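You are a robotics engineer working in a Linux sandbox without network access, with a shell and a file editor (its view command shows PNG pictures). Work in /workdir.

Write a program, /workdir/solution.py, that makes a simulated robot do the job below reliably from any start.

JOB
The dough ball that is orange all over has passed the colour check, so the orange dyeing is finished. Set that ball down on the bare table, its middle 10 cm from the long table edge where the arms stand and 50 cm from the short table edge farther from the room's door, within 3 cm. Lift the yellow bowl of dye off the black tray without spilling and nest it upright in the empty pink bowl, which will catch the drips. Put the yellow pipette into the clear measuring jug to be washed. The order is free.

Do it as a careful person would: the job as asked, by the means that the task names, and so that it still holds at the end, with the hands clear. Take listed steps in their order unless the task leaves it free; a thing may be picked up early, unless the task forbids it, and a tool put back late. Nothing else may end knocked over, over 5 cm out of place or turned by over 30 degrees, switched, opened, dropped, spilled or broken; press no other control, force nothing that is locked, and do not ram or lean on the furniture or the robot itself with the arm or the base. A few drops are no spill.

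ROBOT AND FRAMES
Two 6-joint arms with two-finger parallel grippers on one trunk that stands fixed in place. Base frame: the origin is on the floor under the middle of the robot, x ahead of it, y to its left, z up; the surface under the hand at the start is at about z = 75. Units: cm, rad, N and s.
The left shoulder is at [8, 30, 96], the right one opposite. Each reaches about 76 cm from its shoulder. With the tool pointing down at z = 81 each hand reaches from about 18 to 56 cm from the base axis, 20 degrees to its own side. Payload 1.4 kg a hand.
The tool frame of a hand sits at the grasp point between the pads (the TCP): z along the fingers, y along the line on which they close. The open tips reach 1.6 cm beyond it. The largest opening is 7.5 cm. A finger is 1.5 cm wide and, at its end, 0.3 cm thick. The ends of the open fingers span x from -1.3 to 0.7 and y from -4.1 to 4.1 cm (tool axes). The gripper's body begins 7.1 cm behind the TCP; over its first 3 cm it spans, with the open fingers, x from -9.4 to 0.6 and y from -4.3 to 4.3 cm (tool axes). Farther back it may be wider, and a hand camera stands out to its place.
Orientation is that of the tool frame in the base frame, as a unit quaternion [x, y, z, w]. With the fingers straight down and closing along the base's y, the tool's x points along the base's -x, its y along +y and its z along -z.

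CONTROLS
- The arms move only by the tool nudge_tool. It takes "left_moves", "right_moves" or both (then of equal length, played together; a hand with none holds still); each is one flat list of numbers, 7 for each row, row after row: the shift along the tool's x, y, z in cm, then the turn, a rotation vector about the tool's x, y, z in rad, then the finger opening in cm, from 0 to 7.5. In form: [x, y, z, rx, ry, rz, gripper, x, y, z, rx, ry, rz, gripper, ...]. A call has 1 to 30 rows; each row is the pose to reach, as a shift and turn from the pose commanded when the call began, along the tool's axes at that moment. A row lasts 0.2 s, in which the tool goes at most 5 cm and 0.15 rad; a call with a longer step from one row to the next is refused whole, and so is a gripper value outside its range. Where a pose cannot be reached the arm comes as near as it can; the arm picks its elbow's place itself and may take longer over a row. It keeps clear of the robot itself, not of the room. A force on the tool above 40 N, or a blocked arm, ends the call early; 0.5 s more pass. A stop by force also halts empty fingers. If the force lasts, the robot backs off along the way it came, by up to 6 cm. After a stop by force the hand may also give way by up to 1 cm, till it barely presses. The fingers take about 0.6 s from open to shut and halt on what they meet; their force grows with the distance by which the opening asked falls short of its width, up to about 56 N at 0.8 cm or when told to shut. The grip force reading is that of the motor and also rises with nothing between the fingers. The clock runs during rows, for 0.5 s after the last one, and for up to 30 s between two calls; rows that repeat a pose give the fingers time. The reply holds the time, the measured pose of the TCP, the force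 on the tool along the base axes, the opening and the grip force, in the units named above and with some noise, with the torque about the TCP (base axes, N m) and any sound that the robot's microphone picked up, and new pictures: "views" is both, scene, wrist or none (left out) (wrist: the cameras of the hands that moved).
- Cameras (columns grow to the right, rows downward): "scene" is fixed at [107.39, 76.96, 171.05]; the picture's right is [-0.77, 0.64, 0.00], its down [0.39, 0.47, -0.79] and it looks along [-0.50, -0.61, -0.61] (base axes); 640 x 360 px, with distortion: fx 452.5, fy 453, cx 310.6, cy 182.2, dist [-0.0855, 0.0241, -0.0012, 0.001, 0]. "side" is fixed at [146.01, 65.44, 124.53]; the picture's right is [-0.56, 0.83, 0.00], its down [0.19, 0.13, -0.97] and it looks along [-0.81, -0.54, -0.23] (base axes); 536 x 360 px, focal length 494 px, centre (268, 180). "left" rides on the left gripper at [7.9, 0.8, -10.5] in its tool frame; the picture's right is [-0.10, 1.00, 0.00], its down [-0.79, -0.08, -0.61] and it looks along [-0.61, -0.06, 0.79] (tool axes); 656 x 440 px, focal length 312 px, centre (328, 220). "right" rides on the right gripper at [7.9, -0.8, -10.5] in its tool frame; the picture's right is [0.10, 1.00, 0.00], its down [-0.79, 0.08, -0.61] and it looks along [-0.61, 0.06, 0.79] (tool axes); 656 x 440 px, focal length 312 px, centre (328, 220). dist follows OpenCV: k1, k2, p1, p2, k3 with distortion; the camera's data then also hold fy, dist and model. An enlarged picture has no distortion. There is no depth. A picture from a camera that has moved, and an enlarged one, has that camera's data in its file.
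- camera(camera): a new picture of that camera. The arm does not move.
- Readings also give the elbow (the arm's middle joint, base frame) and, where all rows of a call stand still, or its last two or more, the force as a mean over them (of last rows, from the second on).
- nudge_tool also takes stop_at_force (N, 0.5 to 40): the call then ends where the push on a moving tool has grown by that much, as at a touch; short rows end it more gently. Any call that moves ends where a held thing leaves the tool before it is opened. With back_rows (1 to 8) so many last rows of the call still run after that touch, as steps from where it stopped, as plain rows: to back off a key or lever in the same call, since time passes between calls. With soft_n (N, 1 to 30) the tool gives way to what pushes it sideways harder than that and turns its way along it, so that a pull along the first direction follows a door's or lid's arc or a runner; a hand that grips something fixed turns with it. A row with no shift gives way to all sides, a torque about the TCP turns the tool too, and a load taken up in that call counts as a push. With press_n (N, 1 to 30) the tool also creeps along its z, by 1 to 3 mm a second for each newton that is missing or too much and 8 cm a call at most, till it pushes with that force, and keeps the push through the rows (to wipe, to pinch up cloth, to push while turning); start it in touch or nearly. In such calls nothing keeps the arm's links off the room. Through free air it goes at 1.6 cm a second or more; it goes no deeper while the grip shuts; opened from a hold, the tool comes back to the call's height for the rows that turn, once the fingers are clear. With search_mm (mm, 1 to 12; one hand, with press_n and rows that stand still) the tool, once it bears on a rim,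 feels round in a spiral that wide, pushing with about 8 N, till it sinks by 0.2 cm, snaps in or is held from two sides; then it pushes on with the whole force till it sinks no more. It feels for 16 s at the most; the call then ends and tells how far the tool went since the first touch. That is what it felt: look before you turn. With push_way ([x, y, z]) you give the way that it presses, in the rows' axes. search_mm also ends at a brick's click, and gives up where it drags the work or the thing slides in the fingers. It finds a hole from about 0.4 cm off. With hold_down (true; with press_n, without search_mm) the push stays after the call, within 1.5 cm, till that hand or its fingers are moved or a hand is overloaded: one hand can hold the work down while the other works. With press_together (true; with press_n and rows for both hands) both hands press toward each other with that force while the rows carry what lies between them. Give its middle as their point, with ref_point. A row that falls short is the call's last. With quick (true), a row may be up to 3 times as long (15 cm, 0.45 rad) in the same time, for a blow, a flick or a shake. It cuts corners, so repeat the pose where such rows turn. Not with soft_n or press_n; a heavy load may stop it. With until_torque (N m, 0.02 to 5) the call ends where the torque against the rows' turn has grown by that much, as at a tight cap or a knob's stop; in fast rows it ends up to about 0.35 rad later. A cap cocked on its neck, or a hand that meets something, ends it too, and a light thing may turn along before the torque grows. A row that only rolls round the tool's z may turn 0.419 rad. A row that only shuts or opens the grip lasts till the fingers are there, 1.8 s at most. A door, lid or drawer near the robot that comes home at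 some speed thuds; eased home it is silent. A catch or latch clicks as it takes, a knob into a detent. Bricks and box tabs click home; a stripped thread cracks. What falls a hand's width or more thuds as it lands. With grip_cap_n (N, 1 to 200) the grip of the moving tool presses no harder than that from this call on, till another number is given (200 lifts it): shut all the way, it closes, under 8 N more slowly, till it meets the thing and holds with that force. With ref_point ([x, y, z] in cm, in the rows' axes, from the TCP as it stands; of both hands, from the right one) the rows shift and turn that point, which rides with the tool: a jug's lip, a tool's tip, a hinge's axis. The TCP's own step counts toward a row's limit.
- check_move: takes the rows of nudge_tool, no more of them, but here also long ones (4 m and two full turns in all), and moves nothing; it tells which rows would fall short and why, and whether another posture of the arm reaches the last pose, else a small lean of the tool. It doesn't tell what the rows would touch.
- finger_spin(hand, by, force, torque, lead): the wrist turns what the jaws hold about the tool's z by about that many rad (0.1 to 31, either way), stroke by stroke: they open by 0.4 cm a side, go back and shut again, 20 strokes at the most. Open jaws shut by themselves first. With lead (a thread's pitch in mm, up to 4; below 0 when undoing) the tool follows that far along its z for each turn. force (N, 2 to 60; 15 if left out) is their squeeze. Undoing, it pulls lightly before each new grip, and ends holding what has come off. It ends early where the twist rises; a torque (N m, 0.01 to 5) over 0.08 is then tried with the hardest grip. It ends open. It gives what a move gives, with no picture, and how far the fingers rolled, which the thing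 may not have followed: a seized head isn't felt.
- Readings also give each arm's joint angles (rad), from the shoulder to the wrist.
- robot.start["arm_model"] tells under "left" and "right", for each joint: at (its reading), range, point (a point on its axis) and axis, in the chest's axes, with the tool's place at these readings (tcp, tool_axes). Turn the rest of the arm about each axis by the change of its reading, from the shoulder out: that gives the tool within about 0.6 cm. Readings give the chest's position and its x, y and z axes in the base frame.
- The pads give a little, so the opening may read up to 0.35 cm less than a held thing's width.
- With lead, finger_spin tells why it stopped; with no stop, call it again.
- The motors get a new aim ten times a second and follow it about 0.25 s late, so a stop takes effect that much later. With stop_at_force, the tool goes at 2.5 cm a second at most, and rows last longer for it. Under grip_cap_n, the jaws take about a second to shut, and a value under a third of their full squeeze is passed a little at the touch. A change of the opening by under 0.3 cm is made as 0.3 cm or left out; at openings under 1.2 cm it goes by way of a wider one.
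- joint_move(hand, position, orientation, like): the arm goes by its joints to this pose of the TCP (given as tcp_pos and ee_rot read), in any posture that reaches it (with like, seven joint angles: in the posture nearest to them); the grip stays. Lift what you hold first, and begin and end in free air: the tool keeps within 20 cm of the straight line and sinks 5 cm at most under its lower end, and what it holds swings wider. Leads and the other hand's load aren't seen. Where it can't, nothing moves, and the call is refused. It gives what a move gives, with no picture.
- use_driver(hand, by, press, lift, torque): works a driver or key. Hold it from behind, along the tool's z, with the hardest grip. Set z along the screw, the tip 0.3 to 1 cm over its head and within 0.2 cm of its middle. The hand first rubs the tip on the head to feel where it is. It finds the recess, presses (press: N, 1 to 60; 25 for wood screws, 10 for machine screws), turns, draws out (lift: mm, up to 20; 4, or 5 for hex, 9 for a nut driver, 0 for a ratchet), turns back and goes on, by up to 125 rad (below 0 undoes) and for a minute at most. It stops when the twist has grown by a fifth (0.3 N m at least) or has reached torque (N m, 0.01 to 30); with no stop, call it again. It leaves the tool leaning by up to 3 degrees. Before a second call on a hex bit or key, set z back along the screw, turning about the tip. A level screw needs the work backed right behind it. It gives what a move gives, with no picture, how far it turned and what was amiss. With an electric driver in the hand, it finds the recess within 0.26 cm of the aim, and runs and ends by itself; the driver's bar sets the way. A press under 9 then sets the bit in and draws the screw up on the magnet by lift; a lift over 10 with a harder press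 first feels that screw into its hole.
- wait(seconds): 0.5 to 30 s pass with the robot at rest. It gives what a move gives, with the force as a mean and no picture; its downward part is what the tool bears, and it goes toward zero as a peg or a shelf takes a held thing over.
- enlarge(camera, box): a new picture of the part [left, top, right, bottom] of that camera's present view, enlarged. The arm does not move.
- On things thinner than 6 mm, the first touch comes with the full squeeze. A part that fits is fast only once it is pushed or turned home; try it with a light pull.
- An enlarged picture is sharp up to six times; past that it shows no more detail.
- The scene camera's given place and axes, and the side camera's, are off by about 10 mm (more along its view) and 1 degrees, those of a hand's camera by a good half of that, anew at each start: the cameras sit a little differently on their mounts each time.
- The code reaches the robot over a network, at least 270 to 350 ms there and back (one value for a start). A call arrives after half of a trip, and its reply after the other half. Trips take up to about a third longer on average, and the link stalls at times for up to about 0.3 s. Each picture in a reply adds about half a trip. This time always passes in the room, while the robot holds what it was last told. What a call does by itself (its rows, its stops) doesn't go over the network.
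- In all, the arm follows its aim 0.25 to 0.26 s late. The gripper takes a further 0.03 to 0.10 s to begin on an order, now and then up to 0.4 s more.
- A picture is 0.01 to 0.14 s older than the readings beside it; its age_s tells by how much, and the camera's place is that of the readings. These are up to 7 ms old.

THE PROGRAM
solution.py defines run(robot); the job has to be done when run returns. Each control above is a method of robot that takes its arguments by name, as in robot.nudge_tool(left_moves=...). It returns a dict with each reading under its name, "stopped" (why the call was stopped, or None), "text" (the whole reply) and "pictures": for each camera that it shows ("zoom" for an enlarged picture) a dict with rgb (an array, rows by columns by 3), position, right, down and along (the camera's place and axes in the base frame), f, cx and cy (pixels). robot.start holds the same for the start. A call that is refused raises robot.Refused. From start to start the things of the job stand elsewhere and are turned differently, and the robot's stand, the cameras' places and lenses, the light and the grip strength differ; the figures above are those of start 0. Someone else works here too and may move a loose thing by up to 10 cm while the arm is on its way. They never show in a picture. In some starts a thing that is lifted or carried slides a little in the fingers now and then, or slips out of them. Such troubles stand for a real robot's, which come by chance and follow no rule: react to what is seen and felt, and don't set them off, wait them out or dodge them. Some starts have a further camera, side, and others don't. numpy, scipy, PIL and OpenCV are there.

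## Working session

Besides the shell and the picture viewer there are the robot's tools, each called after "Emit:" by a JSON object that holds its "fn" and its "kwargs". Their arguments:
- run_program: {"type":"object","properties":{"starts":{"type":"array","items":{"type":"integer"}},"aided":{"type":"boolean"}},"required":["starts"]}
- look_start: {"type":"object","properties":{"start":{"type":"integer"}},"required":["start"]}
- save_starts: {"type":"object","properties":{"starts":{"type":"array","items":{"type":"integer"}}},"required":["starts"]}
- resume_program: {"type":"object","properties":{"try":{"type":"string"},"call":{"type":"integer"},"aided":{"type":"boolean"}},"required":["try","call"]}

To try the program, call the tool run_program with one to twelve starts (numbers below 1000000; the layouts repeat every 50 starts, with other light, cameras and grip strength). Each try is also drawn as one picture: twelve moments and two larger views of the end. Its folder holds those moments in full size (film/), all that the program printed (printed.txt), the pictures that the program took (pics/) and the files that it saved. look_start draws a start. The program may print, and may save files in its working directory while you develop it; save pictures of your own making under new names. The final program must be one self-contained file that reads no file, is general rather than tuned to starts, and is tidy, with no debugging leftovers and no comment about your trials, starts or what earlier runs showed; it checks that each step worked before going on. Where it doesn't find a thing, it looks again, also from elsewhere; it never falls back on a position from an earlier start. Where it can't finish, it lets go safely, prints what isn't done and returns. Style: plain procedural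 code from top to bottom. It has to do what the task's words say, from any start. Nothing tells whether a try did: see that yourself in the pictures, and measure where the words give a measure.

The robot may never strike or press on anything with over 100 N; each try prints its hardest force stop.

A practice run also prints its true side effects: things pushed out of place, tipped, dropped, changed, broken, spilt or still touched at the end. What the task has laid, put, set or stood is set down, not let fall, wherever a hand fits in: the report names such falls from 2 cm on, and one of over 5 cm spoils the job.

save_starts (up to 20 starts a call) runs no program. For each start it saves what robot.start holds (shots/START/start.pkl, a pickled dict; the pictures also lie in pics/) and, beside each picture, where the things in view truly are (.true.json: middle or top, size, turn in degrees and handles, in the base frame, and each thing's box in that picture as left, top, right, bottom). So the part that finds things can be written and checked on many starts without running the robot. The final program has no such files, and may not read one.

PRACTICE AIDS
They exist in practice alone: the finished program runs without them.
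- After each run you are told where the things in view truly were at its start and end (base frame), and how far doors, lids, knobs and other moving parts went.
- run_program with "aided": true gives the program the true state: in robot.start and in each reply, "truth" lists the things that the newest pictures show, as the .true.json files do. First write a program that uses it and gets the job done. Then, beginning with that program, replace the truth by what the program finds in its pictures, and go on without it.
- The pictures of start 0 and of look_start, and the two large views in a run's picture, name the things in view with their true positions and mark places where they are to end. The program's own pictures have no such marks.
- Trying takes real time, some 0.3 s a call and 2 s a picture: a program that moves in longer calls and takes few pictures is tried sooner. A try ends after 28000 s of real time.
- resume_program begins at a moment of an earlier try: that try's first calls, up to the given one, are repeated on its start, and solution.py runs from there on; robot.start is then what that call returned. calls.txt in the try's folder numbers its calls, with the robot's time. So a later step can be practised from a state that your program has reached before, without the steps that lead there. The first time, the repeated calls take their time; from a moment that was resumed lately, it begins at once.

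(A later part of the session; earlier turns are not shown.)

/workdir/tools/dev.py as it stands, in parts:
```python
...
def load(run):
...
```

```bash
cd /workdir && cat src/50_job.py src/90_dev.py
```

```text
# ---------------------------------------------------------------- taking and setting down

GRIP_FORCE = {"ball": 4.5, "pipette": 10.0, "yellow": 200.0}
GRIP_WIDTH = {"ball": (4.0, 6.0), "pipette": (0.25, 1.6), "yellow": (0.15, 1.0)}
RELEASE_OPENING = {"ball": WIDE, "pipette": 2.4, "yellow": BOWL_OPENING}
EASING_SHUT = (2.6, 2.2, 1.8, 1.4, 1.0)
EASING_OPEN = (1.3, 2.0)
MOST_DIP, RISE_PER_DIP, SHIFT_PER_DIP = 14, 0.09, 0.068


def close_in(w, name, plan):
    """Come down on a thing, looking twice more; the grasp as last seen, or None if things have been moved."""
    arm, tcp, frame = plan.arm, plan.tcp, plan.frame
    make_way(w, arm)
    for step, distance in enumerate([FAR_LOOK, NEAR_LOOK[name], FAR_LOOK]):
        arm.opening = plan.opening if step else WIDE
        travel(arm, tcp + distance * way_back(frame), frame, obstacles(w), 6.0 if step else 14.0)
        shows, thing = see(w, arm, name), w.things[name]
        turned = wrapped(thing.heading - plan.thing.heading)
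        tcp, frame = thing.middle + turn(UP, turned) @ (plan.tcp - plan.thing.middle), turn(UP, turned) @ plan.frame
        if (not shows and distance == FAR_LOOK or apart(thing.middle, plan.thing.middle) > 2.5 or abs(turned) > 12
                or room(arm, tcp[None], frame[None], plan.opening, obstacles(w, name, "pink"))[0] < 0.1):
            break
        if shows and step:
            return tcp, frame
    arm.failed.append((plan.tcp, plan.frame))
    rise(arm, 5.0)
    return None


def grip(w, name, arm, tcp, frame):
    """Shut the fingers on a thing at this grasp, on the full bowl in small steps, and tell whether they have it."""
    for opening in EASING_SHUT if name == "yellow" else ():
        set_fingers(arm, opening, 1, grip_cap_n=4.0)
    set_fingers(arm, 0.0, 8, grip_cap_n=GRIP_FORCE[name])
    if not GRIP_WIDTH[name][0] < finger_gap(arm) < GRIP_WIDTH[name][1]:
        arm.failed.append((tcp, frame))
        back_off(arm, name)
        return False
    arm.held = in_hand(name, w.things.pop(name), tcp, frame, gap=finger_gap(arm), taken_at=tool_pose(arm))
    return True


def in_hand(name, thing, tcp, frame, **more):
    """A held thing, in tool axes."""
    return SimpleNamespace(name=name, middle=(thing.middle - tcp) @ frame, axis=level(thing.heading) @ frame,
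                           up=thing.up @ frame, outline=(outline_of(name, thing) - tcp) @ frame, **more)


def back_off(arm, name):
    """Open the fingers and draw them clear of a thing."""
    set_fingers(arm, RELEASE_OPENING[name], 5)
    tcp, frame = tool_pose(arm)
    move(arm, tcp + 3.0 * way_back(frame), frame, 3.0)
    rise(arm, 5.0)


def note_let_go(w, arm):
    """The hand no longer holds its thing, which should now lie right below it."""
    (tcp, frame), held, arm.held = tool_pose(arm), arm.held, None
    w.things[held.name] = new_thing(at_height(tcp + frame @ held.middle, RESTING_HEIGHT[held.name]),
                                    bearing(frame @ held.axis))


def set_down(w, arm, tcp, frame, speed=7.0):
    """Carry the held thing to where it touches down with the tool at this pose, and let go of it."""
    name = arm.held.name
    travel(arm, tcp + 3.0 * UP, frame, obstacles(w), speed)
    settle(arm, tcp + 1.2 * UP, frame, 4.0)
    move(arm, tcp - 0.4 * UP, frame, 2.0, touching=True)
    relax(arm)
    note_let_go(w, arm)
    back_off(arm, name)


def free_hands(w):
    """Put back whatever is still held, and lift the hands clear."""
    for arm in w.arms:
        if arm.held and not holds(arm):
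            w.bowl_dropped |= arm.held.name == "yellow"
            note_let_go(w, arm)
        if arm.held:
            make_way(w, arm)
            set_down(w, arm, *arm.held.taken_at, 5.0)
        elif tool_pose(arm)[0][2] < TABLE_Z + 18:
            arm.sag = np.zeros(6)
            set_fingers(arm, min(finger_gap(arm) + 2.0, WIDE))
            rise(arm, HOVER)


# ---------------------------------------------------------------- the pipette

def take_pipette(w, plan):
    grasp = close_in(w, "pipette", plan)
    if grasp is None:
        return False
    arm, (tcp, frame) = plan.arm, grasp
    settle(arm, tcp + 1.2 * UP, frame)
    move(arm, tcp - 0.6 * UP, frame, 2.0, touching=True)
    relax(arm)
    if not grip(w, "pipette", arm, tcp, frame):
        return False
    rise(arm, 4.0)
    return True


def stand_in_jug(w, arm):
    """Lower the held pipette into the jug, once the other hand's camera has seen that the jug is still there."""
    end = arm.held.middle + PIPETTE_LENGTH / 2 * arm.held.axis
    for _ in range(3):
        make_way(w, arm)
        face(w, arm, w.things["jug"].middle, NEAR)
        if not see(w, arm, "jug") and not watch(w, arm, "jug"):
            break
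        jug, way = w.things["jug"], plan_insertion(w, arm, end, arm.held.axis)
        if way is None:
            break
        travel(arm, *way.above, obstacles(w), 10.0)
        settle(arm, *way.above)
        if watch(w, arm, "jug") and apart(w.things["jug"].middle, jug.middle) > 1.5:
            continue
        w.things["jug"] = jug
        move(arm, *way.inside, 5.0, touching=True)
        arm.held = None
        set_fingers(arm, RELEASE_OPENING["pipette"], 5)
        move(arm, *way.above, 6.0)
        return
    free_hands(w)


def handle_pipette(w):
    """Stand the pipette in the jug, or first lay it where the arm nearer to the jug can take it the right way."""
    if not ("jug" in w.things or look_for(w, "jug")) or not look_for(w, "pipette"):
        return w.things.pop("pipette", None) is not None
    washer = by_nearness(w, w.things["jug"].middle)[0]
    plan = plan_washing(w, washer)
    if plan:
        if take_pipette(w, plan):
            stand_in_jug(w, washer)
        return True
    plan = plan_relaying(w, washer)
    if plan and take_pipette(w, plan):
        frame = turn(UP, plan.turn) @ plan.frame
        set_down(w, plan.arm, plan.place - frame @ plan.arm.held.middle, frame, 9.0)
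    return plan is not None


def pipette_done(w):
    """Whether the pipette shows in the jug from two sides, or from one and nowhere else."""
    if "pipette" in w.things or "jug" not in w.things:
        return False
    sides = []
    for arm in by_nearness(w, w.things["jug"].middle)[::-1]:
        make_way(w, arm)
        face(w, arm, w.things["jug"].middle, NEAR)
        view = look(arm)
        see(w, arm, "jug", view)
        sides.append(in_jug(view, w.things["jug"]))
    return all(sides) or any(sides) and not look_for(w, "pipette")


# ---------------------------------------------------------------- the ball

def handle_ball(w):
    """Set the ball down at its place, or first where the other arm can reach it."""
    plan = "ball" in w.things and plan_ball(w)
    grasp = plan and close_in(w, "ball", plan)
    if grasp:
        arm, frame = plan.arm, turn(UP, plan.turn) @ plan.frame
        settle(arm, *grasp, 4.0)
        w.ball_set_down = False
        if grip(w, "ball", arm, *tool_pose(arm)):
            rise(arm, 3.0, 4.0)
            set_down(w, arm, plan.place - frame @ arm.held.middle, frame)
            w.ball_set_down = True
    return bool(plan)


def ball_done(w):
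    return look_for(w, "ball") and w.ball_set_down and apart(w.things["ball"].middle, w.target) < 1.3


# ---------------------------------------------------------------- the bowl

def lift_bowl(arm):
    """Take up the full bowl's weight, which bends the arm down and in, and lift it straight up."""
    tcp, frame = tool_pose(arm)
    outward = level(heading_to(arm.hand, tcp))
    arm.sag += np.concatenate([0.7 * outward + 1.2 * UP, np.radians(2.2) * np.cross(outward, UP)])
    move(arm, tcp + 3.0 * UP, frame, 3.0)


def look_past_bowl(w, arm):
    """See how the held bowl hangs, and tell whether the pink bowl shows."""
    view, held = look(arm), arm.held
    bowl = track(view, "yellow", view.hidden, view.tcp + view.frame @ held.middle, (0.6, 0.8, 6.0))
    if bowl and bowl.cover > 0.4:
        arm.held = in_hand("yellow", bowl, view.tcp, view.frame, gap=held.gap, taken_at=held.taken_at)
    return see(w, arm, "pink", view)


def over_pink(w, arm, frame, height):
    """The pose at which the held bowl's foot is this high over the middle of the pink bowl."""
    return at_height(w.things["pink"].middle, height) - frame @ arm.held.middle, frame


def let_bowl_in(w, arm, upright):
    """Dip the bowl's far side till it rests in the pink one, the fingers clear of that, and open them bit by bit."""
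    inward = unit(upright[2, 1] * upright[:, 1] * FLAT)
    for dip in range(MOST_DIP + 1):
        tcp, frame = over_pink(w, arm, dipped(upright, dip), NESTED_RISE + RISE_PER_DIP * dip)
        tcp -= SHIFT_PER_DIP * dip * inward
        lack = TABLE_Z + BOWL_HEIGHT + 0.3 - (tcp + hand_outline(arm.hand, arm.held.gap)[:6] @ frame.T)[:, 2].min()
        if lack <= 0:
            break
    move(arm, tcp + max(lack, 0.0) * UP, frame, 2.0, touching=True)
    arm.held, arm.sag = None, np.zeros(6)
    w.things["yellow"] = new_thing(at_height(w.things["pink"].middle, NESTED_RISE))
    set_fingers(arm, 0.0, 4, grip_cap_n=4.0)
    for opening in EASING_OPEN:
        set_fingers(arm, opening, 2)
    back_off(arm, "yellow")


def nest_bowl(w, arm):
    """Line the held bowl up over the pink one by sight, and lower it in."""
    for _ in range(5):
        frame = plan_nesting(w, arm)
        if frame is None:
            break
        travel(arm, *over_pink(w, arm, frame, BOWL_HEIGHT + 2.3), obstacles(w), 6.0)
        settle(arm, *over_pink(w, arm, frame, BOWL_HEIGHT + 2.3), 3.0)
        if not look_past_bowl(w, arm) and not watch(w, arm, "pink"):
            break
        frame = levelled(arm)
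        if apart(tool_pose(arm)[0], over_pink(w, arm, frame, 0.0)[0]) > 0.7 or angle_between(tool_pose(arm)[1], frame) > 4:
            continue
        entered = over_pink(w, arm, frame, BOWL_HEIGHT - 1.2)
        move(arm, *entered, 3.0, touching=True)
        if tool_pose(arm)[0][2] > entered[0][2] + 0.8:
            rise(arm, 3.0, 3.0)
            continue
        let_bowl_in(w, arm, frame)
        return
    free_hands(w)


def handle_bowl(w):
    plan = look_for(w, "pink") and look_for(w, "yellow") and plan_bowl(w)
    grasp = plan and close_in(w, "yellow", plan)
    if grasp:
        arm, (tcp, frame) = plan.arm, grasp
        settle(arm, tcp, frame, 3.0)
        if grip(w, "yellow", arm, tcp, dipped(frame, np.degrees(np.arcsin(abs(frame[2, 1]))) - BOWL_SLOPE)):
            lift_bowl(arm)
            nest_bowl(w, arm)
    return bool(plan)


def bowl_done(w):
    """Whether the yellow bowl stands upright at the pink one's place, raised on it, with pink showing below."""
    yellow, pink = w.things.get("yellow"), w.things.get("pink")
    if not (yellow and pink) or apart(yellow.middle, pink.middle) > BOWL_RIM:
        return False
    for arm in by_nearness(w, pink.middle):
        make_way(w, arm)
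        face(w, arm, yellow.middle, NEAR)
        view = look(arm)
        upper = track(view, "yellow", view.hidden, at_height(yellow.middle, NESTED_RISE), (2.0, 0.5, 5.0))
        if upper and upper.up[2] > np.cos(np.radians(12)) and in_pink(view, upper):
            w.things.update(yellow=upper, pink=new_thing(at_height(upper.middle, 0.0)))
            return True
    return False


# ---------------------------------------------------------------- the job

STEPS = [("the pipette is not in the jug", handle_pipette, pipette_done),
         ("the orange ball is not at its place", handle_ball, ball_done),
         ("the yellow bowl is not nested in the pink one", handle_bowl, bowl_done)]
ATTEMPTS = 6


def guarded(w, action, after_stop):
    """What the action tells; if a move is cut short, get the hands free and tell after_stop."""
    for retry in range(4):
        try:
            if not retry:
                return action(w)
            free_hands(w)
            break
        except (Stopped, w.robot.Refused) as reason:
            print("A move was cut short:", reason)
    return after_stop


def carry_out(w, handle, done):
    """Repeat a step until a look shows that it is done, or there is no way left to do it."""
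    for _ in range(ATTEMPTS):
        if guarded(w, done, False):
            return True
        if not guarded(w, handle, True):
            break
    return guarded(w, done, False)


def park_both(w):
    for arm in w.arms:
        park(arm, obstacles(w))


def run(robot):
    w = SimpleNamespace(robot=robot, arms=[new_arm(robot, hand) for hand in SIDE], things={},
                        table=None, clutter=None, ball_set_down=False, bowl_dropped=False)
    guarded(w, survey, None)
    if w.clutter is None:
        print("Nothing is done: the table's edges were not found.")
        return
    for _, handle, done in STEPS:
        carry_out(w, handle, done)
    left_over = [words for words, handle, done in STEPS if not carry_out(w, handle, done)]
    guarded(w, park_both, None)
    print("Not done: " + "; ".join(left_over) + "." if left_over else "All three steps are done.")
    if w.bowl_dropped:
        print("The yellow bowl slipped out of the fingers on the way, so dye may be spilled.")
# ---------------------------------------------------------------- development wrapper
import pickle, sys, time, traceback
SPY = None
class Spy:
    def __init__(s, robot):
        s.r = robot; s.start = robot.start; s.Refused = robot.Refused; s.n = 0; s.keep = []; s.log = open('log.txt', 'w'); s.t = {}; s.w = None
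        pickle.dump(dict(robot.start), open('start.pkl', 'wb')); s.note(robot.start)
    def say(s, *a):
        s.log.write(' '.join(str(np.round(x, 2)) if isinstance(x, (np.ndarray, float)) else str(x) for x in a) + '\n'); s.log.flush()
    def note(s, r):
        for t in r.get('truth', []):
            n = t['name']; c = np.array(t['centre'], float)
            if n == 'plastic bowl': n = 'yellow' if t['size'][0] > 11.75 else 'pink'
            if n not in ('yellow', 'pink', 'all-orange dough ball', 'yellow pipette', 'measuring jug') or c[1] > 55: continue
            if n not in s.t or np.linalg.norm(s.t[n] - c) > 0.25: s.say('      TRUE', n, c, t.get('yaw'), t.get('tilt') or ''); s.t[n] = c
    def __getattr__(s, name):
        def call(**kw):
            chain = '>'.join(f.name for f in traceback.extract_stack()[:-1] if f.filename.endswith('solution.py') and f.name not in ('run', 'send', 'follow', 'g', 'guarded', 'carry_out', '<listcomp>', 'look', 'spied_follow'))
            r = getattr(s.r, name)(**kw); s.n += 1
            hand = 'left' if 'left_moves' in kw or kw.get('camera') == 'left' else 'right'
            if name == 'nudge_tool':
                rows = np.reshape(kw[hand + '_moves'], (-1, 7)); P, R = read_pose(r, hand); q, D = joints_of(hand, P, R)
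                extra = [l for l in r['text'].split('\n') if not l.startswith(('time', 'left_', 'right_', 'chest', 'left joints', 'right joints', 'stopped'))]
                s.say(s.n, r['time'], hand[0], chain, len(rows), P.round(1), 'D%.1f' % D, 't%.0f' % np.degrees(np.arccos(-R[2, 2])), 'r%.0f' % q[5], 'F', np.round(r[hand + '_force']).astype(int), 'gap', r[hand + '_finger_gap'], r[hand + '_grasp_force'], r['stopped'] or '', extra or '')
            else: s.say(s.n, r.get('time'), name, kw.get('camera'), chain)
            s.note(r)
            if r.get('pictures'):
                arm = [a for a in s.w.arms if a.hand == hand][0]
                s.keep.append(dict({k: v for k, v in r.items() if k != 'pictures'}, n=s.n, chain=chain, play=arm.play.copy(), things={k: (v.middle, v.heading) for k, v in s.w.things.items()}, held=arm.held and vars(arm.held).copy(), pictures={c: {k: v for k, v in p.items() if k != 'rgb'} for c, p in r['pictures'].items()}))
            return r
        return call
_run, _follow = run, follow
def spied_follow(arm, poses, touching=False):
    _follow(arm, poses, touching); P, R = tool_pose(arm)
    if np.linalg.norm(P - poses[-1][0]) > 0.35 or touching: SPY.say('         miss', (P - poses[-1][0]).round(1), '%.1f' % angle_between(R, poses[-1][1]), 'sag', arm.sag[:3].round(1))
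follow = spied_follow
_settle = settle
def settle(arm, tcp, frame, *a):
    _settle(arm, tcp, frame, *a); P, R = tool_pose(arm); SPY.say('         settled', (P - tcp).round(2), '%.1f' % angle_between(R, frame), 'at', P)
def _brief(p):
    if not isinstance(p, SimpleNamespace): return p if not isinstance(p, np.ndarray) else 'frame'
    return ' '.join('%s=%s' % (k, v.hand if k == 'arm' else np.round(v, 2)) for k, v in vars(p).items() if k in ('arm', 'tcp', 'score', 'place', 'turn', 'middle', 'cover', 'fill') or k == 'heading' and v)
def _spy_on(name):
    f = globals()[name]
    def g(*a, **k):
        if name == 'survey': SPY.w = a[0]
        w = SPY.w; t = time.process_time(); before = dict(w.things); p = f(*a, **k)
        if name == 'survey':
            SPY.say('   SURVEY %.0fs' % (time.process_time() - t), w.table and w.target, *[x.error.round(1) for x in w.arms])
            pickle.dump(([(x.mount, x.error, x.balance, x.shift) for x in w.arms], w.table, w.clutter), open('survey.pkl', 'wb'))
        elif name == 'see': SPY.say('   SEE', a[2], p) if not p else None
        elif name == 'look_past_bowl': SPY.say('   HELD', a[1].held.middle, 'foot', tool_pose(a[1])[0] + tool_pose(a[1])[1] @ a[1].held.middle, 'tilt', np.degrees(tool_pose(a[1])[1] @ a[1].held.up)[:2])
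        else: SPY.say('   ' + name.upper(), _brief(p))
        if name in ('survey', 'see', 'bowl_done'):
            for n, v in w.things.items():
                if before.get(n) is not v: SPY.say('   SEEN' if name != 'see' or n == a[2] else '   MOVED', n, _brief(v))
        return p
    globals()[name] = g
for _n in ('plan_ball', 'plan_bowl', 'plan_washing', 'plan_relaying', 'plan_insertion', 'plan_nesting', 'survey', 'see', 'in_jug', 'look_past_bowl', 'pipette_done', 'ball_done', 'bowl_done'): _spy_on(_n)
STEPS = [(a, b, globals()[c.__name__]) for a, b, c in STEPS]
def _checkpoint(name):
    f = globals()[name]
    def g(w, *a):
        keep = w.robot
        w.robot = None
        for arm in w.arms: arm.robot = None
        start = {k: v for k, v in keep.start.items() if k != 'pictures'}
        start['pictures'] = {c: {k: v for k, v in p.items() if k != 'rgb'} for c, p in keep.start['pictures'].items()}
        pickle.dump((w, a, start, SPY.n), open('cp_%s_%d.pkl' % (name, SPY.n), 'wb'))
        w.robot = keep
        for arm in w.arms: arm.robot = keep
        return f(w, *a)
    globals()[name] = g
for _n in ('let_bowl_in', 'nest_bowl', 'handle_bowl', 'handle_ball', 'handle_pipette'): _checkpoint(_n)
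STEPS = [(a, globals()[b.__name__], c) for a, b, c in STEPS]
STATE = None
def run(robot):
    global SPY
    np.set_printoptions(suppress=True); SPY = Spy(robot)
    try:
        if not STATE: return _run(SPY)
        import base64, zlib
        now = robot.start.get('time') or robot.wait(seconds=0.5)['time'] - 0.8; key = min(STATE[1], key=lambda t: abs(t - now))
        w, a, SPY.start, SPY.n = pickle.loads(zlib.decompress(base64.b64decode(STATE[1][key]))); w.robot = SPY; SPY.w = w
        for arm in w.arms: arm.robot = SPY
        SPY.say('   PLAN_BOWL resumed')
        guarded(w, lambda w: globals()[STATE[0]](w, *a), None)
        if STATE[2]:
            for words, handle, done in STEPS: print(words, not carry_out(w, handle, done))
    finally: pickle.dump(SPY.keep, open('log.pkl', 'wb'))
```

```bash
cd /workdir && cat tools/bowl.py tools/resume.py tools/summ.py tools/sub.py tools/pic.py; ls runs | tail -40
```

```text
import sys,re,glob,numpy as np
np.set_printoptions(precision=1,suppress=True,linewidth=200)
def vec(s): return np.array([float(x) for x in s.split()])
for d in sorted(x for a in sys.argv[1:] for x in glob.glob('/workdir/runs/%s*'%a)):
    on=False; T={}; out=[]; name=''
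    for l in open(d+'/log.txt'):
        if 'PLAN_BOWL' in l: on=True
        m=re.match(r'\s+TRUE (yellow|pink) \[(.*?)\] (\S+) ?(\S*)',l)
        if m:
            c=vec(m[2]); old=T.get(m[1]); T[m[1]]=(c,float(m[3]))
            if on and old is not None:
                dy=(float(m[3])-old[1]+180)%360-180; dd=np.linalg.norm((c-old[0])[:2])
                out.append('%s(%s%s z%.1f%s)'%(m[1][0].upper(),'%.1f'%dd if dd<3 else '-',' y%+.0f'%dy if abs(dy)>3 else '',c[2],' t'+m[4] if m[4] else ''))
        m=re.match(r'\d+ \S+ l \S*?(\w+)>(\w+) \d+ .* t(\d+) r(\S+) F.* gap (\S+) (\S+)',l)
        if m and on and 'handle_bowl' in l:
            k={'grip':'G%s'%m[5] if float(m[6])>5 else None,'lift_bowl':'lift t%s r%s'%(m[3],m[4]),'nest_bowl':{'travel':'tr','move':'dn','set_fingers':'soft%s/%s'%(m[5],m[6])}.get(m[2]),'back_off':{'set_fingers':'open','move':'back'}.get(m[2]),'let_bowl_in':{'move':'mv','set_fingers':'f%s'%m[5]}.get(m[2]),'rise':'up'}.get(m[1])
            if k: out.append('|'+k)
    print(d.split('/')[-1][:3]+'_'+d.split('start')[1],' '.join(out))
# usage: resume.py checkpoint-name finish(0/1) RUN... ; builds solution.py that goes on from that checkpoint of whichever run is resumed
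import sys,glob,base64,os,re,pickle,zlib
os.system('/workdir/tools/build.sh dev >/dev/null'); S={}
for run in sys.argv[3:]:
    f=sorted(glob.glob('/workdir/runs/%s/cp_%s_*.pkl'%(run,sys.argv[1])),key=lambda s:int(re.findall(r'\d+',s)[-1]))[0]
    w,a,st,n=pickle.load(open(f,'rb')); w.clutter=w.clutter.round(2)
    t=float([l.split()[1] for l in open('/workdir/runs/%s/calls.txt'%run) if l.split()[0]==str(n)][0])
    S[t]=base64.b64encode(zlib.compress(pickle.dumps((w,a,st,n)))); print(run,'call',n,t)
s=open('/workdir/solution.py').read().replace('STATE = None','STATE = (%r, %r, %r)'%(sys.argv[1],S,sys.argv[2]=='1'))
open('/workdir/solution.py','w').write(s); print(len(s))
import sys,re,glob,numpy as np
np.set_printoptions(precision=1,suppress=True,linewidth=200)
def vec(s): return np.array([float(x) for x in s.split()])
NM={'all-orange dough ball':'ball','yellow pipette':'pipette','measuring jug':'jug'}
for d in sorted(glob.glob('/workdir/runs/%s_*'%sys.argv[1])):
    T={};T0={};errs={};out=[];sett=[];tilt=0;calls=0;fmax=0
    for l in open(d+'/log.txt'):
        m=re.match(r'\s+TRUE (.*?) \[(.*?)\] (\S+) ?(\S*)',l)
        if m:
            n=NM.get(m[1],m[1]); T[n]=vec(m[2]); T0.setdefault(n,T[n])
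            if n=='jug': T[n]=T[n]-1.5*np.array([np.cos(np.radians(float(m[3]))),np.sin(np.radians(float(m[3]))),0])
            if n=='yellow' and m[4]: tilt=max(tilt,float(m[4]))
        m=re.match(r'\s+(SEEN|MOVED) (\w+) middle=\[(.*?)\]',l)
        if m and m[2] in T: errs.setdefault(m[2],[]).append(np.linalg.norm((vec(m[3])-T[m[2]])[:2]))
        if m and m[1]=='MOVED': out.append('MOVED '+m[2])
        m=re.match(r'\s+SURVEY (\S+) \[(.*?)\]',l)
        if m and 'ball' in T0: out.append('target%s'%(vec(m[2])-T0['ball']-[-13,-42,0])[:2])
        m=re.match(r'\s+settled \[(.*?)\]',l)
        if m: sett.append(np.linalg.norm(vec(m[1])))
        m=re.match(r'\s+SEE (\w+) False',l)
        if m and not last.endswith('handle_bowl>look_past_bowl\n'): out.append('no-'+m[1])
        m=re.match(r'\s+PLAN_(\w+) (.*)',l)
        if m and m[1] in('BALL','BOWL','RELAYING','WASHING') : out.append(m[1][:4].lower()+':'+(m[2][4]+(re.search(r'score=(\S+)',m[2])[1] if 'score' in m[2] else '') if m[2].startswith('arm') else '-'))
        if m and m[1] in('NESTING','INSERTION') and m[2].strip()=='None': out.append('NO-'+m[1])
        if 'IN_JUG False' in l: out.append('not-in-jug')
        if 'stopped' in l: out.append('STOP(%s)'%l.split()[3].replace('handle_',''))
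        if 'out of reach' in l: out.append('REACH')
        if 'grip>back_off>set_f' in l: out.append('MISSED')
        if re.match(r'\d',l): last=l
    print(d.split('/')[-1],' '.join(out),'| err',' '.join('%s%.1f'%(k[:3],max(v)) for k,v in errs.items()),'| settle %.2f'%max(sett+[0]),'tilt',tilt,'pink moved',(T['pink']-T0['pink'])[:2] if T else '','yz',T['yellow'][2] if T else '')
def sub(f,a,b):
    f='/workdir/src/'+f; s=open(f).read(); assert s.count(a)==1,(f,a,s.count(a)); open(f,'w').write(s.replace(a,b))
import sys; sys.path.insert(0,'/workdir/tools')
import lib
from mont import mont
# usage: pic.py out cols scale run:n ...
ims=[];labs=[]
for a in sys.argv[4:]:
    run,ns=a.split(':'); P=lib.runpics(run)
    for n in ns.split(','):
        r,c,p,f=[x for x in P if x[0]['n']==int(n)][0]; ims.append(f); labs.append(run+':'+n+' '+r['chain'][-30:])
mont(ims,sys.argv[1],int(sys.argv[2]),float(sys.argv[3]),labs)
016_start38
016_start7
017_start34
018_start34
019_start38
020_start32
021_start28
022_start38
023_start32
024_start34
025_start22
026_start11
027_start28
028_start18
028_start21
028_start22
028_start25
028_start29
028_start32
028_start33
028_start34
028_start35
028_start38
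028_start6
028_start7
029_start33
030_start6
031_start29
032_start56
032_start57
032_start68
032_start71
032_start72
032_start75
032_start79
032_start82
032_start83
032_start84
032_start85
032_start88
```

```bash
cd /workdir && python3 tools/bowl.py 032; python3 tools/summ.py 032
```

```text
032_56 |G0.53 Y(0.2 z78.2 t3) |lift t41 r-44 Y(0.9 z79.4 t1) |tr Y(- z85.0 t1) |tr Y(- z86.3) Y(0.4 z85.4 t1) |tr Y(0.7 z85.8 t1) |dn Y(0.4 z82.2 t1) |mv Y(0.1 z80.8 t15) |mv |f0.59 |f1.28 Y(0.5 z79.7 t4) P(0.3 z77.7) |f1.99 |open |back |up
032_57 |G0.54 Y(0.3 z78.3 t4) |lift t42 r-47 Y(0.8 z79.5 t2) |tr Y(- z85.0 t1) |tr Y(- z86.5 t3) Y(0.5 z85.9 t3) |tr Y(0.4 z86.2 t1) |dn Y(0.2 z82.6 t1) |mv Y(0.2 z81.0 t15) |mv |f0.54 |f1.33 Y(0.7 z79.3) P(0.6 z77.7) |f2.05 |open |back |up
032_68 Y(0.4 y-5 z78.0) |G0.53 Y(0.1 z78.5 t7) |lift t41 r-42 Y(0.8 z79.7 t6) |tr Y(- z85.8 t2) |tr Y(- z86.1 t2) Y(0.4 z86.0 t1) Y(0.3 z85.4 t2) |tr Y(0.8 z86.2 t1) |dn Y(0.1 z82.4) |mv Y(0.1 z81.1 t14) |mv |f0.59 |f1.3 Y(1.4 y+5 z79.3) P(1.4 y+7 z77.7) |f1.98 |open |back |up
032_71 |G0.44 |lift t30 r-43 Y(0.7 z80.0 t1) |tr Y(- z85.3 t2) |tr Y(- z86.5 t1) Y(0.6 z85.9) |dn Y(0.7 z82.5 t2) |mv Y(0.2 z81.2 t14) |f0.48 |f1.28 Y(0.8 z79.3) P(0.7 z77.7) |f2.0 |open |back |up
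032_72 |G0.54 |lift t43 r-46 Y(0.8 z79.5 t2) |tr Y(- z85.0 t2) |tr Y(- z85.9 t1) Y(0.1 z85.6 t1) |dn Y(0.5 z82.4 t1) |mv Y(0.2 z81.0 t13) |mv |f0.59 |f1.3 Y(0.6 y-4 z79.5) P(0.6 z77.7) |f2.0 |open |back |up
032_75 |G0.49 |lift t41 r-46 Y(0.8 z79.5 t2) |tr Y(- z85.3 t2) |tr Y(- z86.3) Y(0.2 z85.8) |tr Y(0.5 z85.9 t1) |dn Y(0.1 z82.4 t1) |mv Y(0.2 z81.0 t14) |mv |f0.57 |f1.27 Y(1.2 y-29 z79.3) P(1.3 y-34 z77.7) |f1.98 |open |back |up
032_79 Y(0.4 z78.0) |G0.51 Y(0.3 y+4 z78.3 t4) |lift t19 r-52 Y(0.4 z81.1 t3) |tr Y(- z85.6 t3) |tr Y(- z86.0 t4) Y(0.4 z85.2 t4) |dn Y(0.2 z82.9 t1) |mv Y(0.2 z80.8 t9) |f0.57 |f1.27 Y(1.0 y+4 z79.6) P(1.0 y+4 z77.7) |f1.97 |open |back |up
032_82 |G0.54 |lift t16 r-55 Y(0.4 z80.6) |tr Y(- z86.0) |tr Y(- z86.9 t1) Y(0.6 z86.2 t1) |dn Y(0.5 z82.7 t1) |mv Y(0.2 z81.4 t14) |mv |f0.58 |f1.3 Y(0.6 z79.5 t4) P(0.3 z78.0 t4) |f1.98 Y(0.2 z79.3) P(0.1 z77.7) |open |back |up
032_83 |G0.55 |lift t40 r-42 Y(0.9 z79.8 t2) |tr Y(- z85.2 t3) |tr Y(- z86.1 t7) Y(0.1 z85.5 t7) |tr Y(0.4 z86.0) |dn Y(0.4 z82.5 t2) |mv Y(0.1 z81.0 t12) |f0.54 |f1.33 Y(0.7 z79.3) P(0.6 z77.7) |f2.04 |open |back |up
032_84 |G0.47 |lift t43 r-43 Y(0.6 z79.4 t2) |tr Y(- z84.9 t3) |tr Y(- z85.8 t1) Y(0.3 z85.1 t1) Y(0.4 z85.2 t1) |dn Y(0.3 z82.2 t1) |mv Y(0.2 z80.7 t12) |f0.53 |f1.34 Y(0.6 y-5 z79.4) P(0.4 z77.7) |f2.04 |open |back |up
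032_85 |G0.41 |lift t35 r-59 Y(0.7 z79.9 t1) |tr Y(- z85.9 t1) |tr Y(- z86.2 t1) Y(0.2 z85.6 t1) |dn Y(0.2 z82.4 t1) |mv Y(0.3 z81.1 t13) |mv |f0.48 |f1.27 Y(0.2 z80.0 t7) |f1.97 Y(0.3 z79.3) P(0.4 z77.7) |open |back |up
032_88 |G0.48 Y(0.3 z78.1 t1) |lift t32 r-42 Y(0.7 z79.9 t2) |tr Y(- z85.6 t1) |tr Y(- z86.1 t2) Y(0.2 z85.7 t3) |dn Y(0.4 z82.3) |mv Y(0.3 z81.0 t13) |f0.53 |f1.32 Y(0.4 z79.4) P(0.3 z77.7) |f2.02 |open |back |up
032_start56 target[0.1 0. ] wash:- rela:l5.27 wash:r ball:l-0.18 ball:r1.73 bowl:l1.03 | err jug0.9 yel0.5 pin0.5 bal0.6 pip0.9 | settle 0.28 tilt 15.0 pink moved [ 0.2 -0.2] yz 79.7
032_start57 target[0.4 0.5] wash:- rela:r5.09 wash:r ball:l-0.57 ball:r1.7 bowl:l1.27 | err jug0.9 yel0.4 pin0.2 bal0.5 pip0.9 | settle 0.30 tilt 15.0 pink moved [ 0.4 -0.5] yz 79.3
032_start68 target[0.2 0. ] wash:- rela:r4.08 wash:r ball:l-0.85 ball:r1.7 bowl:l0.82 | err jug0.3 yel0.4 pin0.4 bal0.3 pip0.5 | settle 0.35 tilt 14.0 pink moved [ 0.1 -1.4] yz 79.3
032_start71 target[ 0.3 -0.1] wash:- rela:l5.41 wash:r ball:l0.86 bowl:l1.6 | err jug0.5 yel0.3 pin0.3 bal0.4 pip0.6 | settle 0.27 tilt 14.0 pink moved [ 0.4 -0.6] yz 79.3
032_start72 target[0.2 0.3] wash:r ball:l-0.63 ball:r1.67 bowl:l1.43 | err jug0.4 yel0.3 pin0.3 bal1.0 pip0.3 | settle 0.43 tilt 13.0 pink moved [ 0.3 -0.5] yz 79.5
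032_start75 target[0.3 0.1] wash:- rela:l5.37 wash:r ball:l0.46 no-ball bowl:l1.48 | err jug0.4 yel0.4 pin0.4 bal0.4 pip0.5 | settle 0.34 tilt 14.0 pink moved [-0.9 -1. ] yz 79.3
032_start79 target[0.2 0. ] wash:r ball:l0.93 bowl:l1.97 | err jug0.7 yel0.3 pin0.2 bal0.6 pip0.4 | settle 0.54 tilt 9.0 pink moved [ 0.7 -0.7] yz 79.6
032_start82 target[ 0.2 -0.1] wash:r ball:l0.58 bowl:l1.85 | err jug0.6 yel0.3 pin0.2 bal0.4 pip0.2 | settle 0.30 tilt 14.0 pink moved [ 0.1 -0.2] yz 79.3
032_start83 target[0.4 0.1] wash:- rela:r5.45 wash:r ball:l-0.24 ball:r1.61 bowl:l1.48 | err jug0.8 yel0.3 pin0.2 bal0.5 pip0.5 | settle 0.29 tilt 12.0 pink moved [ 0.4 -0.4] yz 79.3
032_start84 target[0.4 0.1] wash:- rela:l4.93 wash:r ball:l0.55 bowl:l1.48 | err jug0.8 yel0.4 pin0.2 bal0.5 pip0.7 | settle 0.29 tilt 12.0 pink moved [ 0.2 -0.4] yz 79.4
032_start85 target[0.2 0.1] wash:r ball:l-0.41 ball:r1.67 bowl:l1.52 | err jug0.9 yel0.5 pin0.3 bal0.5 pip0.4 | settle 0.29 tilt 13.0 pink moved [ 0.2 -0.3] yz 79.3
032_start88 target[0.4 0.3] wash:- rela:r5.48 wash:r ball:l0.1 bowl:l1.6 | err jug0.3 yel0.2 pin0.3 bal0.5 pip0.5 | settle 0.29 tilt 13.0 pink moved [ 0.  -0.3] yz 79.4
```

```bash
cd /workdir && sed -n '/PLAN_BOWL/,$p' runs/032_start68/log.txt | cut -c1-210 | head -70; ls runs/032_start68
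```

```text
   PLAN_BOWL arm=left tcp=[68.3  13.45 78.8 ] score=0.82 place=[51.69 26.22 76.58] turn=0.0
123 371.7 l handle_bowl>close_in>travel 26 [64.9 14.1 86.2] D46.2 t43 r-43 F [0 0 2] gap 7.5 0.0  
124 None camera left handle_bowl>close_in>see
   SEEN yellow middle=[71.21  8.95 75.18] cover=0.78 fill=0.87 score=0.67
125 375.5 l handle_bowl>close_in>travel 8 [67.  13.9 83. ] D47.5 t43 r-43 F [-10   3   0] gap 3.78 0.1  
126 None camera left handle_bowl>close_in>see
   SEEN yellow middle=[71.17  8.93 75.18] cover=0.78 fill=0.85 score=0.66
127 380.7 l handle_bowl>settle>settle>move 17 [68.7 13.9 78.2] D48.8 t43 r-43 F [-8  2  2] gap 2.88 0.0  
128 382.1 l handle_bowl>settle>settle 3 [68.8 14.1 77.8] D49.0 t43 r-42 F [-13   3   1] gap 2.88 0.0  
         settled [-0.02  0.05 -0.15] 0.5 at [68.72 13.46 78.56]
129 383.2 l handle_bowl>grip>set_fingers 1 [68.9 14.1 77.9] D49.0 t43 r-42 F [-7  1  1] gap 2.6 0.1  
130 384.7 l handle_bowl>grip>set_fingers 1 [68.9 14.1 77.9] D49.0 t43 r-42 F [-6  0  2] gap 2.29 0.1  
131 386.0 l handle_bowl>grip>set_fingers 1 [68.9 14.1 77.9] D49.0 t43 r-42 F [-6  2  1] gap 1.71 0.0  
132 387.6 l handle_bowl>grip>set_fingers 1 [68.9 14.1 77.9] D49.1 t43 r-42 F [-7  0  2] gap 1.4 0.7  
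133 389.1 l handle_bowl>grip>set_fingers 1 [69.  14.1 78. ] D49.1 t43 r-42 F [0 0 1] gap 0.99 0.7  
      TRUE yellow [70.6  8.9 78. ] 85.0 
134 391.8 l handle_bowl>grip>set_fingers 8 [68.9 14.1 77.8] D49.1 t43 r-42 F [-6  1  0] gap 0.53 54.7  
      TRUE yellow [70.7  9.  78.5] 86.0 7
135 394.8 l handle_bowl>lift_bowl>move 11 [68.3 14.4 79.4] D49.2 t41 r-42 F [ 3  0 -4] gap 0.53 54.7  
      TRUE yellow [70.   9.3 79.7] 87.0 6
         miss [-0.6  0.3 -1.5] 2.1 sag [ 1.  -0.3  1.9]
   PLAN_NESTING frame
136 401.9 l handle_bowl>nest_bowl>travel 30 [54.1 26.6 85.8] D35.3 t40 r-31 F [ 6  0 -3] gap 0.53 55.2  
      TRUE yellow [55.9 21.8 85.8] 87.0 2
137 405.4 l handle_bowl>nest_bowl>travel 13 [49.2 30.8 86.2] D31.0 t40 r-26 F [ 4 -1 -3] gap 0.53 54.8  
      TRUE yellow [51.  26.1 86.1] 87.0 2
         miss [-0.1 -0.1  0.5] 0.4 sag [ 1.1 -0.2  1.6]
138 407.2 l handle_bowl>nest_bowl>settle>settle 5 [49.4 31.  86.1] D30.7 t41 r-25 F [1 0 0] gap 0.53 55.1  
      TRUE yellow [51.3 26.3 86. ] 87.0 1
139 408.5 l handle_bowl>nest_bowl>settle>settle 2 [49.2 30.9 85.5] D30.8 t39 r-25 F [-6 -1  0] gap 0.53 55.5  
      TRUE yellow [51.  26.2 85.4] 86.0 2
         settled [-0.13 -0.03 -0.22] 0.6 at [49.17 30.67 86.14]
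140 None camera left handle_bowl>nest_bowl>look_past_bowl
   SEEN pink middle=[51.99 26.29 74.82] cover=0.44 fill=1.0 score=0.44
   HELD [ 3.35 -3.8   3.6 ] foot [51.09 26.12 82.36] tilt [1.54 0.12]
   PLAN_NESTING frame
141 411.2 l handle_bowl>nest_bowl>travel 5 [50.  31.1 86.2] D31.2 t41 r-25 F [-4  0 -1] gap 0.53 54.9  
      TRUE yellow [51.8 26.4 86.2] 86.0 1
142 412.9 l handle_bowl>nest_bowl>settle>settle 4 [50.1 31.1 86. ] D31.1 t41 r-25 F [0 0 1] gap 0.53 55.3  
         settled [0.13 0.08 0.15] 0.3 at [50.09 30.9  86.69]
143 None camera left handle_bowl>nest_bowl>look_past_bowl
   SEEN pink middle=[52.04 26.33 74.82] cover=0.44 fill=1.0 score=0.44
   HELD [ 3.36 -3.73  3.5 ] foot [52.03 26.42 83.  ] tilt [ 0.16 -0.43]
144 417.1 l handle_bowl>nest_bowl>move 13 [50.  31.  82.3] D29.8 t41 r-25 F [0 0 1] gap 0.53 55.4  
      TRUE yellow [51.7 26.4 82.4] 86.0 
         miss [-0.1 -0.1 -0. ] 0.1 sag [ 1.1 -0.2  1.5]
145 424.0 l handle_bowl>nest_bowl>let_bowl_in>move 30 [50.2 30.8 82.2] D32.2 t39 r-21 F [-3  1  0] gap 0.53 54.9  
      TRUE yellow [51.8 26.4 81.1] 85.0 14
146 425.5 l handle_bowl>nest_bowl>let_bowl_in>move 3 [50.2 30.7 82.2] D32.2 t39 r-21 F [-3  1 -2] gap 0.53 54.2  
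         miss [ 0.  -0.1  0.2] 0.5 sag [ 1.1 -0.2  1.5]
147 427.1 l handle_bowl>nest_bowl>let_bowl_in>set_fingers 4 [50.1 30.8 82.2] D32.3 t39 r-21 F [-3  0 -1] gap 0.59 8.2  
148 428.6 l handle_bowl>nest_bowl>let_bowl_in>set_fingers 2 [50.7 30.7 82.5] D32.4 t40 r-21 F [-2  0 -1] gap 1.3 0.0  
      TRUE yellow [51.9 25.  79.3] 90.0 
      TRUE pink [51.9 25.  77.7] 90.0 
149 430.1 l handle_bowl>nest_bowl>let_bowl_in>set_fingers 2 [50.7 30.7 82.6] D32.4 t40 r-21 F [-2 -1  0] gap 1.98 0.1  
150 432.1 l handle_bowl>nest_bowl>let_bowl_in>back_off>set_fingers 5 [50.8 30.7 82.6] D32.4 t40 r-21 F [-1 -1  0] gap 2.98 0.1  
151 435.2 l handle_bowl>nest_bowl>let_bowl_in>back_off>move 11 [49.8 30.3 85.1] D32.2 t40 r-21 F [ 2  0 -1] gap 2.98 0.0  
152 438.1 l handle_bowl>nest_bowl>let_bowl_in>back_off>rise>move 10 [49.8 30.3 90.3] D34.2 t40 r-21 F [ 1  0 -3] gap 2.98 0.1  
153 443.2 l bowl_done>face>travel 21 [37.9 27.5 96. ] D38.7 t11 r4 F [ 0  0 -1] gap 7.5 0.0  
154 None camera left bowl_done
   BOWL_DONE True
   SEEN pink middle=[51.79 24.79 75.  ]
   SEEN yellow middle=[51.79 24.79 76.57] cover=0.72 fill=0.89 score=0.65
155 448.5 l pipette_done>face>travel 19 [ 43.8   0.9 100.2] D49.9 t21 r4 F [-5  4 -3] gap 7.5 0.0  
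156 None camera left pipette_done
   SEEN jug middle=[ 69.1 -20.3  75. ] score=0.44
   IN_JUG True
157 455.2 l pipette_done>make_way>park>travel 25 [30.7 38.8 98.6] D37.0 t8 r3 F [-2 -2 -2] gap 7.5 0.1  
158 459.9 r pipette_done>face>travel 19 [ 53.6 -22.7  96.3] D50.9 t14 r-3 F [2 0 1] gap 7.5 0.1  
159 None camera right pipette_done
calls.txt
cp_handle_ball_79.pkl
cp_handle_ball_98.pkl
cp_handle_bowl_117.pkl
cp_handle_pipette_24.pkl
cp_handle_pipette_45.pkl
cp_let_bowl_in_144.pkl
cp_nest_bowl_135.pkl
film
film.png
log.pkl
log.txt
pics
printed.txt
solution.py
start.pkl
survey.pkl
```

```bash
cd /workdir && python3 tools/bowl.py 017 018 019 02 030 031 | sed 's/|tr[^|]*//g' | cut -c1-260; for r in 017_start34 018_start34 019_start38 020_start32 021_start28 022_start38 023_start32 024_start34 025_start22 026_start11 027_start28 028_start6 029_start33 030_start6 031_start29; do echo $r $(grep -E '^(PINCH_DEPTH|EASING_OPEN|MOST_DIP)' runs/$r/solution.py | tr '\n' ';'); done
```

```text
017_start34
018_start34
019_start38
020_start32
021_start28
022_start38
023_start32
024_start34
025_start22
026_start11
027_start28
028_start6 PINCH_DEPTH = 3.7;
029_start33 PINCH_DEPTH = 3.7;EASING_OPEN = (1.3, 1.7, 2.1, 2.5);MOST_DIP, RISE_PER_DIP, SHIFT_PER_DIP = 14, 0.09, 0.068;
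030_start6 PINCH_DEPTH = 3.7;EASING_OPEN = (1.3, 1.7, 2.1, 2.5);MOST_DIP, RISE_PER_DIP, SHIFT_PER_DIP = 14, 0.09, 0.068;
031_start29 PINCH_DEPTH = 3.7;EASING_OPEN = (1.3, 1.7, 2.1, 2.5);MOST_DIP, RISE_PER_DIP, SHIFT_PER_DIP = 14, 0.09, 0.068;Traceback (most recent call last):
  File "/workdir/tools/bowl.py", line 6, in <module>
    for l in open(d+'/log.txt'):
             ~~~~^^^^^^^^^^^^^^
FileNotFoundError: [Errno 2] No such file or directory: '/workdir/runs/017_start34/log.txt'
```

```bash
cd /workdir && ls runs/032_start68/film; python3 - <<'E'
import pickle
L=pickle.load(open('/workdir/runs/032_start68/log.pkl','rb'))
r=L[-1]
for t in r['truth']:
    if 'bowl' in t['name'] or 'dye' in t['name']: print(t)
E
sed -n '/let_bowl_in>move/,/bowl_done/p' runs/032_start75/log.txt | cut -c1-170; grep -E "TRUE pink|HELD|SEEN pink" runs/032_start75/log.txt
```

```text
00_0s.png
01_20s.png
02_51s.png
03_90s.png
04_121s.png
05_145s.png
06_184s.png
07_223s.png
08_280s.png
09_334s.png
10_413s.png
11_475s.png
{'name': 'plastic bowl', 'centre': [51.9, 25.0, 79.3], 'size': [11.9, 11.7, 5.5], 'yaw': 90.0, 'tilt': 0, 'foot_top_z': [76.6, 82.0]}
{'name': 'plastic bowl', 'centre': [51.9, 25.0, 77.7], 'size': [11.6, 11.4, 5.5], 'yaw': 90.0, 'tilt': 0, 'foot_top_z': [75.0, 80.5]}
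{'name': 'steel mixing bowl', 'centre': [62.0, -54.0, 80.2], 'size': [22.0, 21.7, 10.5], 'yaw': 90.0, 'tilt': 0, 'foot_top_z': [75.0, 85.5]}
124 364.8 l handle_bowl>nest_bowl>let_bowl_in>move 30 [48.  38.6 82.9] D30.8 t39 r-22 F [-3  0 -1] gap 0.49 53.0  
      TRUE yellow [50.  34.5 81. ] 88.0 14
125 366.4 l handle_bowl>nest_bowl>let_bowl_in>move 4 [48.1 38.6 82.9] D30.8 t39 r-22 F [-4  0 -2] gap 0.49 53.0  
         miss [-0.1 -0.1  0.2] 0.8 sag [1.  0.  1.4]
126 368.1 l handle_bowl>nest_bowl>let_bowl_in>set_fingers 4 [48.1 38.6 82.9] D30.8 t39 r-22 F [-2  0 -2] gap 0.57 6.9  
127 369.3 l handle_bowl>nest_bowl>let_bowl_in>set_fingers 2 [48.5 38.6 83.2] D30.9 t40 r-22 F [-4  0  0] gap 1.27 0.0  
      TRUE yellow [49.4 33.5 79.3] 59.0 
      TRUE pink [49.4 33.5 77.7] 79.0 
128 370.5 l handle_bowl>nest_bowl>let_bowl_in>set_fingers 2 [48.5 38.6 83.2] D31.0 t40 r-22 F [-2  0  0] gap 1.98 0.0  
129 372.5 l handle_bowl>nest_bowl>let_bowl_in>back_off>set_fingers 5 [48.6 38.6 83.2] D30.9 t40 r-22 F [-1  0  0] gap 2.99 0.0  
130 375.6 l handle_bowl>nest_bowl>let_bowl_in>back_off>move 11 [48.  38.2 86.2] D31.1 t41 r-23 F [ 1  2 -3] gap 2.99 0.1  
131 378.4 l handle_bowl>nest_bowl>let_bowl_in>back_off>rise>move 10 [47.8 38.1 91.1] D33.2 t40 r-23 F [ 0  0 -2] gap 2.99 0.1  
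132 383.0 l bowl_done>face>travel 19 [36.8 32.9 96.1] D37.3 t12 r-4 F [ 0  0 -2] gap 7.46 0.0  
      TRUE pink [50.3 34.5 77.7] 113.0 
   SEEN pink middle=[50.12 34.34 74.98] cover=1.0 fill=0.98 score=0.98
   SEEN pink middle=[50.09 34.45 74.92] cover=1.0 fill=0.98 score=0.98
   SEEN pink middle=[50.61 34.39 74.94] cover=0.61 fill=1.0 score=0.61
   HELD [ 3.11 -3.97  3.77] foot [49.97 34.41 82.86] tilt [-1.23  0.53]
   SEEN pink middle=[50.66 34.41 74.92] cover=0.56 fill=1.0 score=0.55
   HELD [ 3.09 -3.94  3.76] foot [50.48 34.35 82.93] tilt [ 0.02 -0.61]
      TRUE pink [49.4 33.5 77.7] 79.0 
   SEEN pink middle=[49.54 33.32 75.  ]
   SEEN pink middle=[49.63 33.29 75.  ]
```

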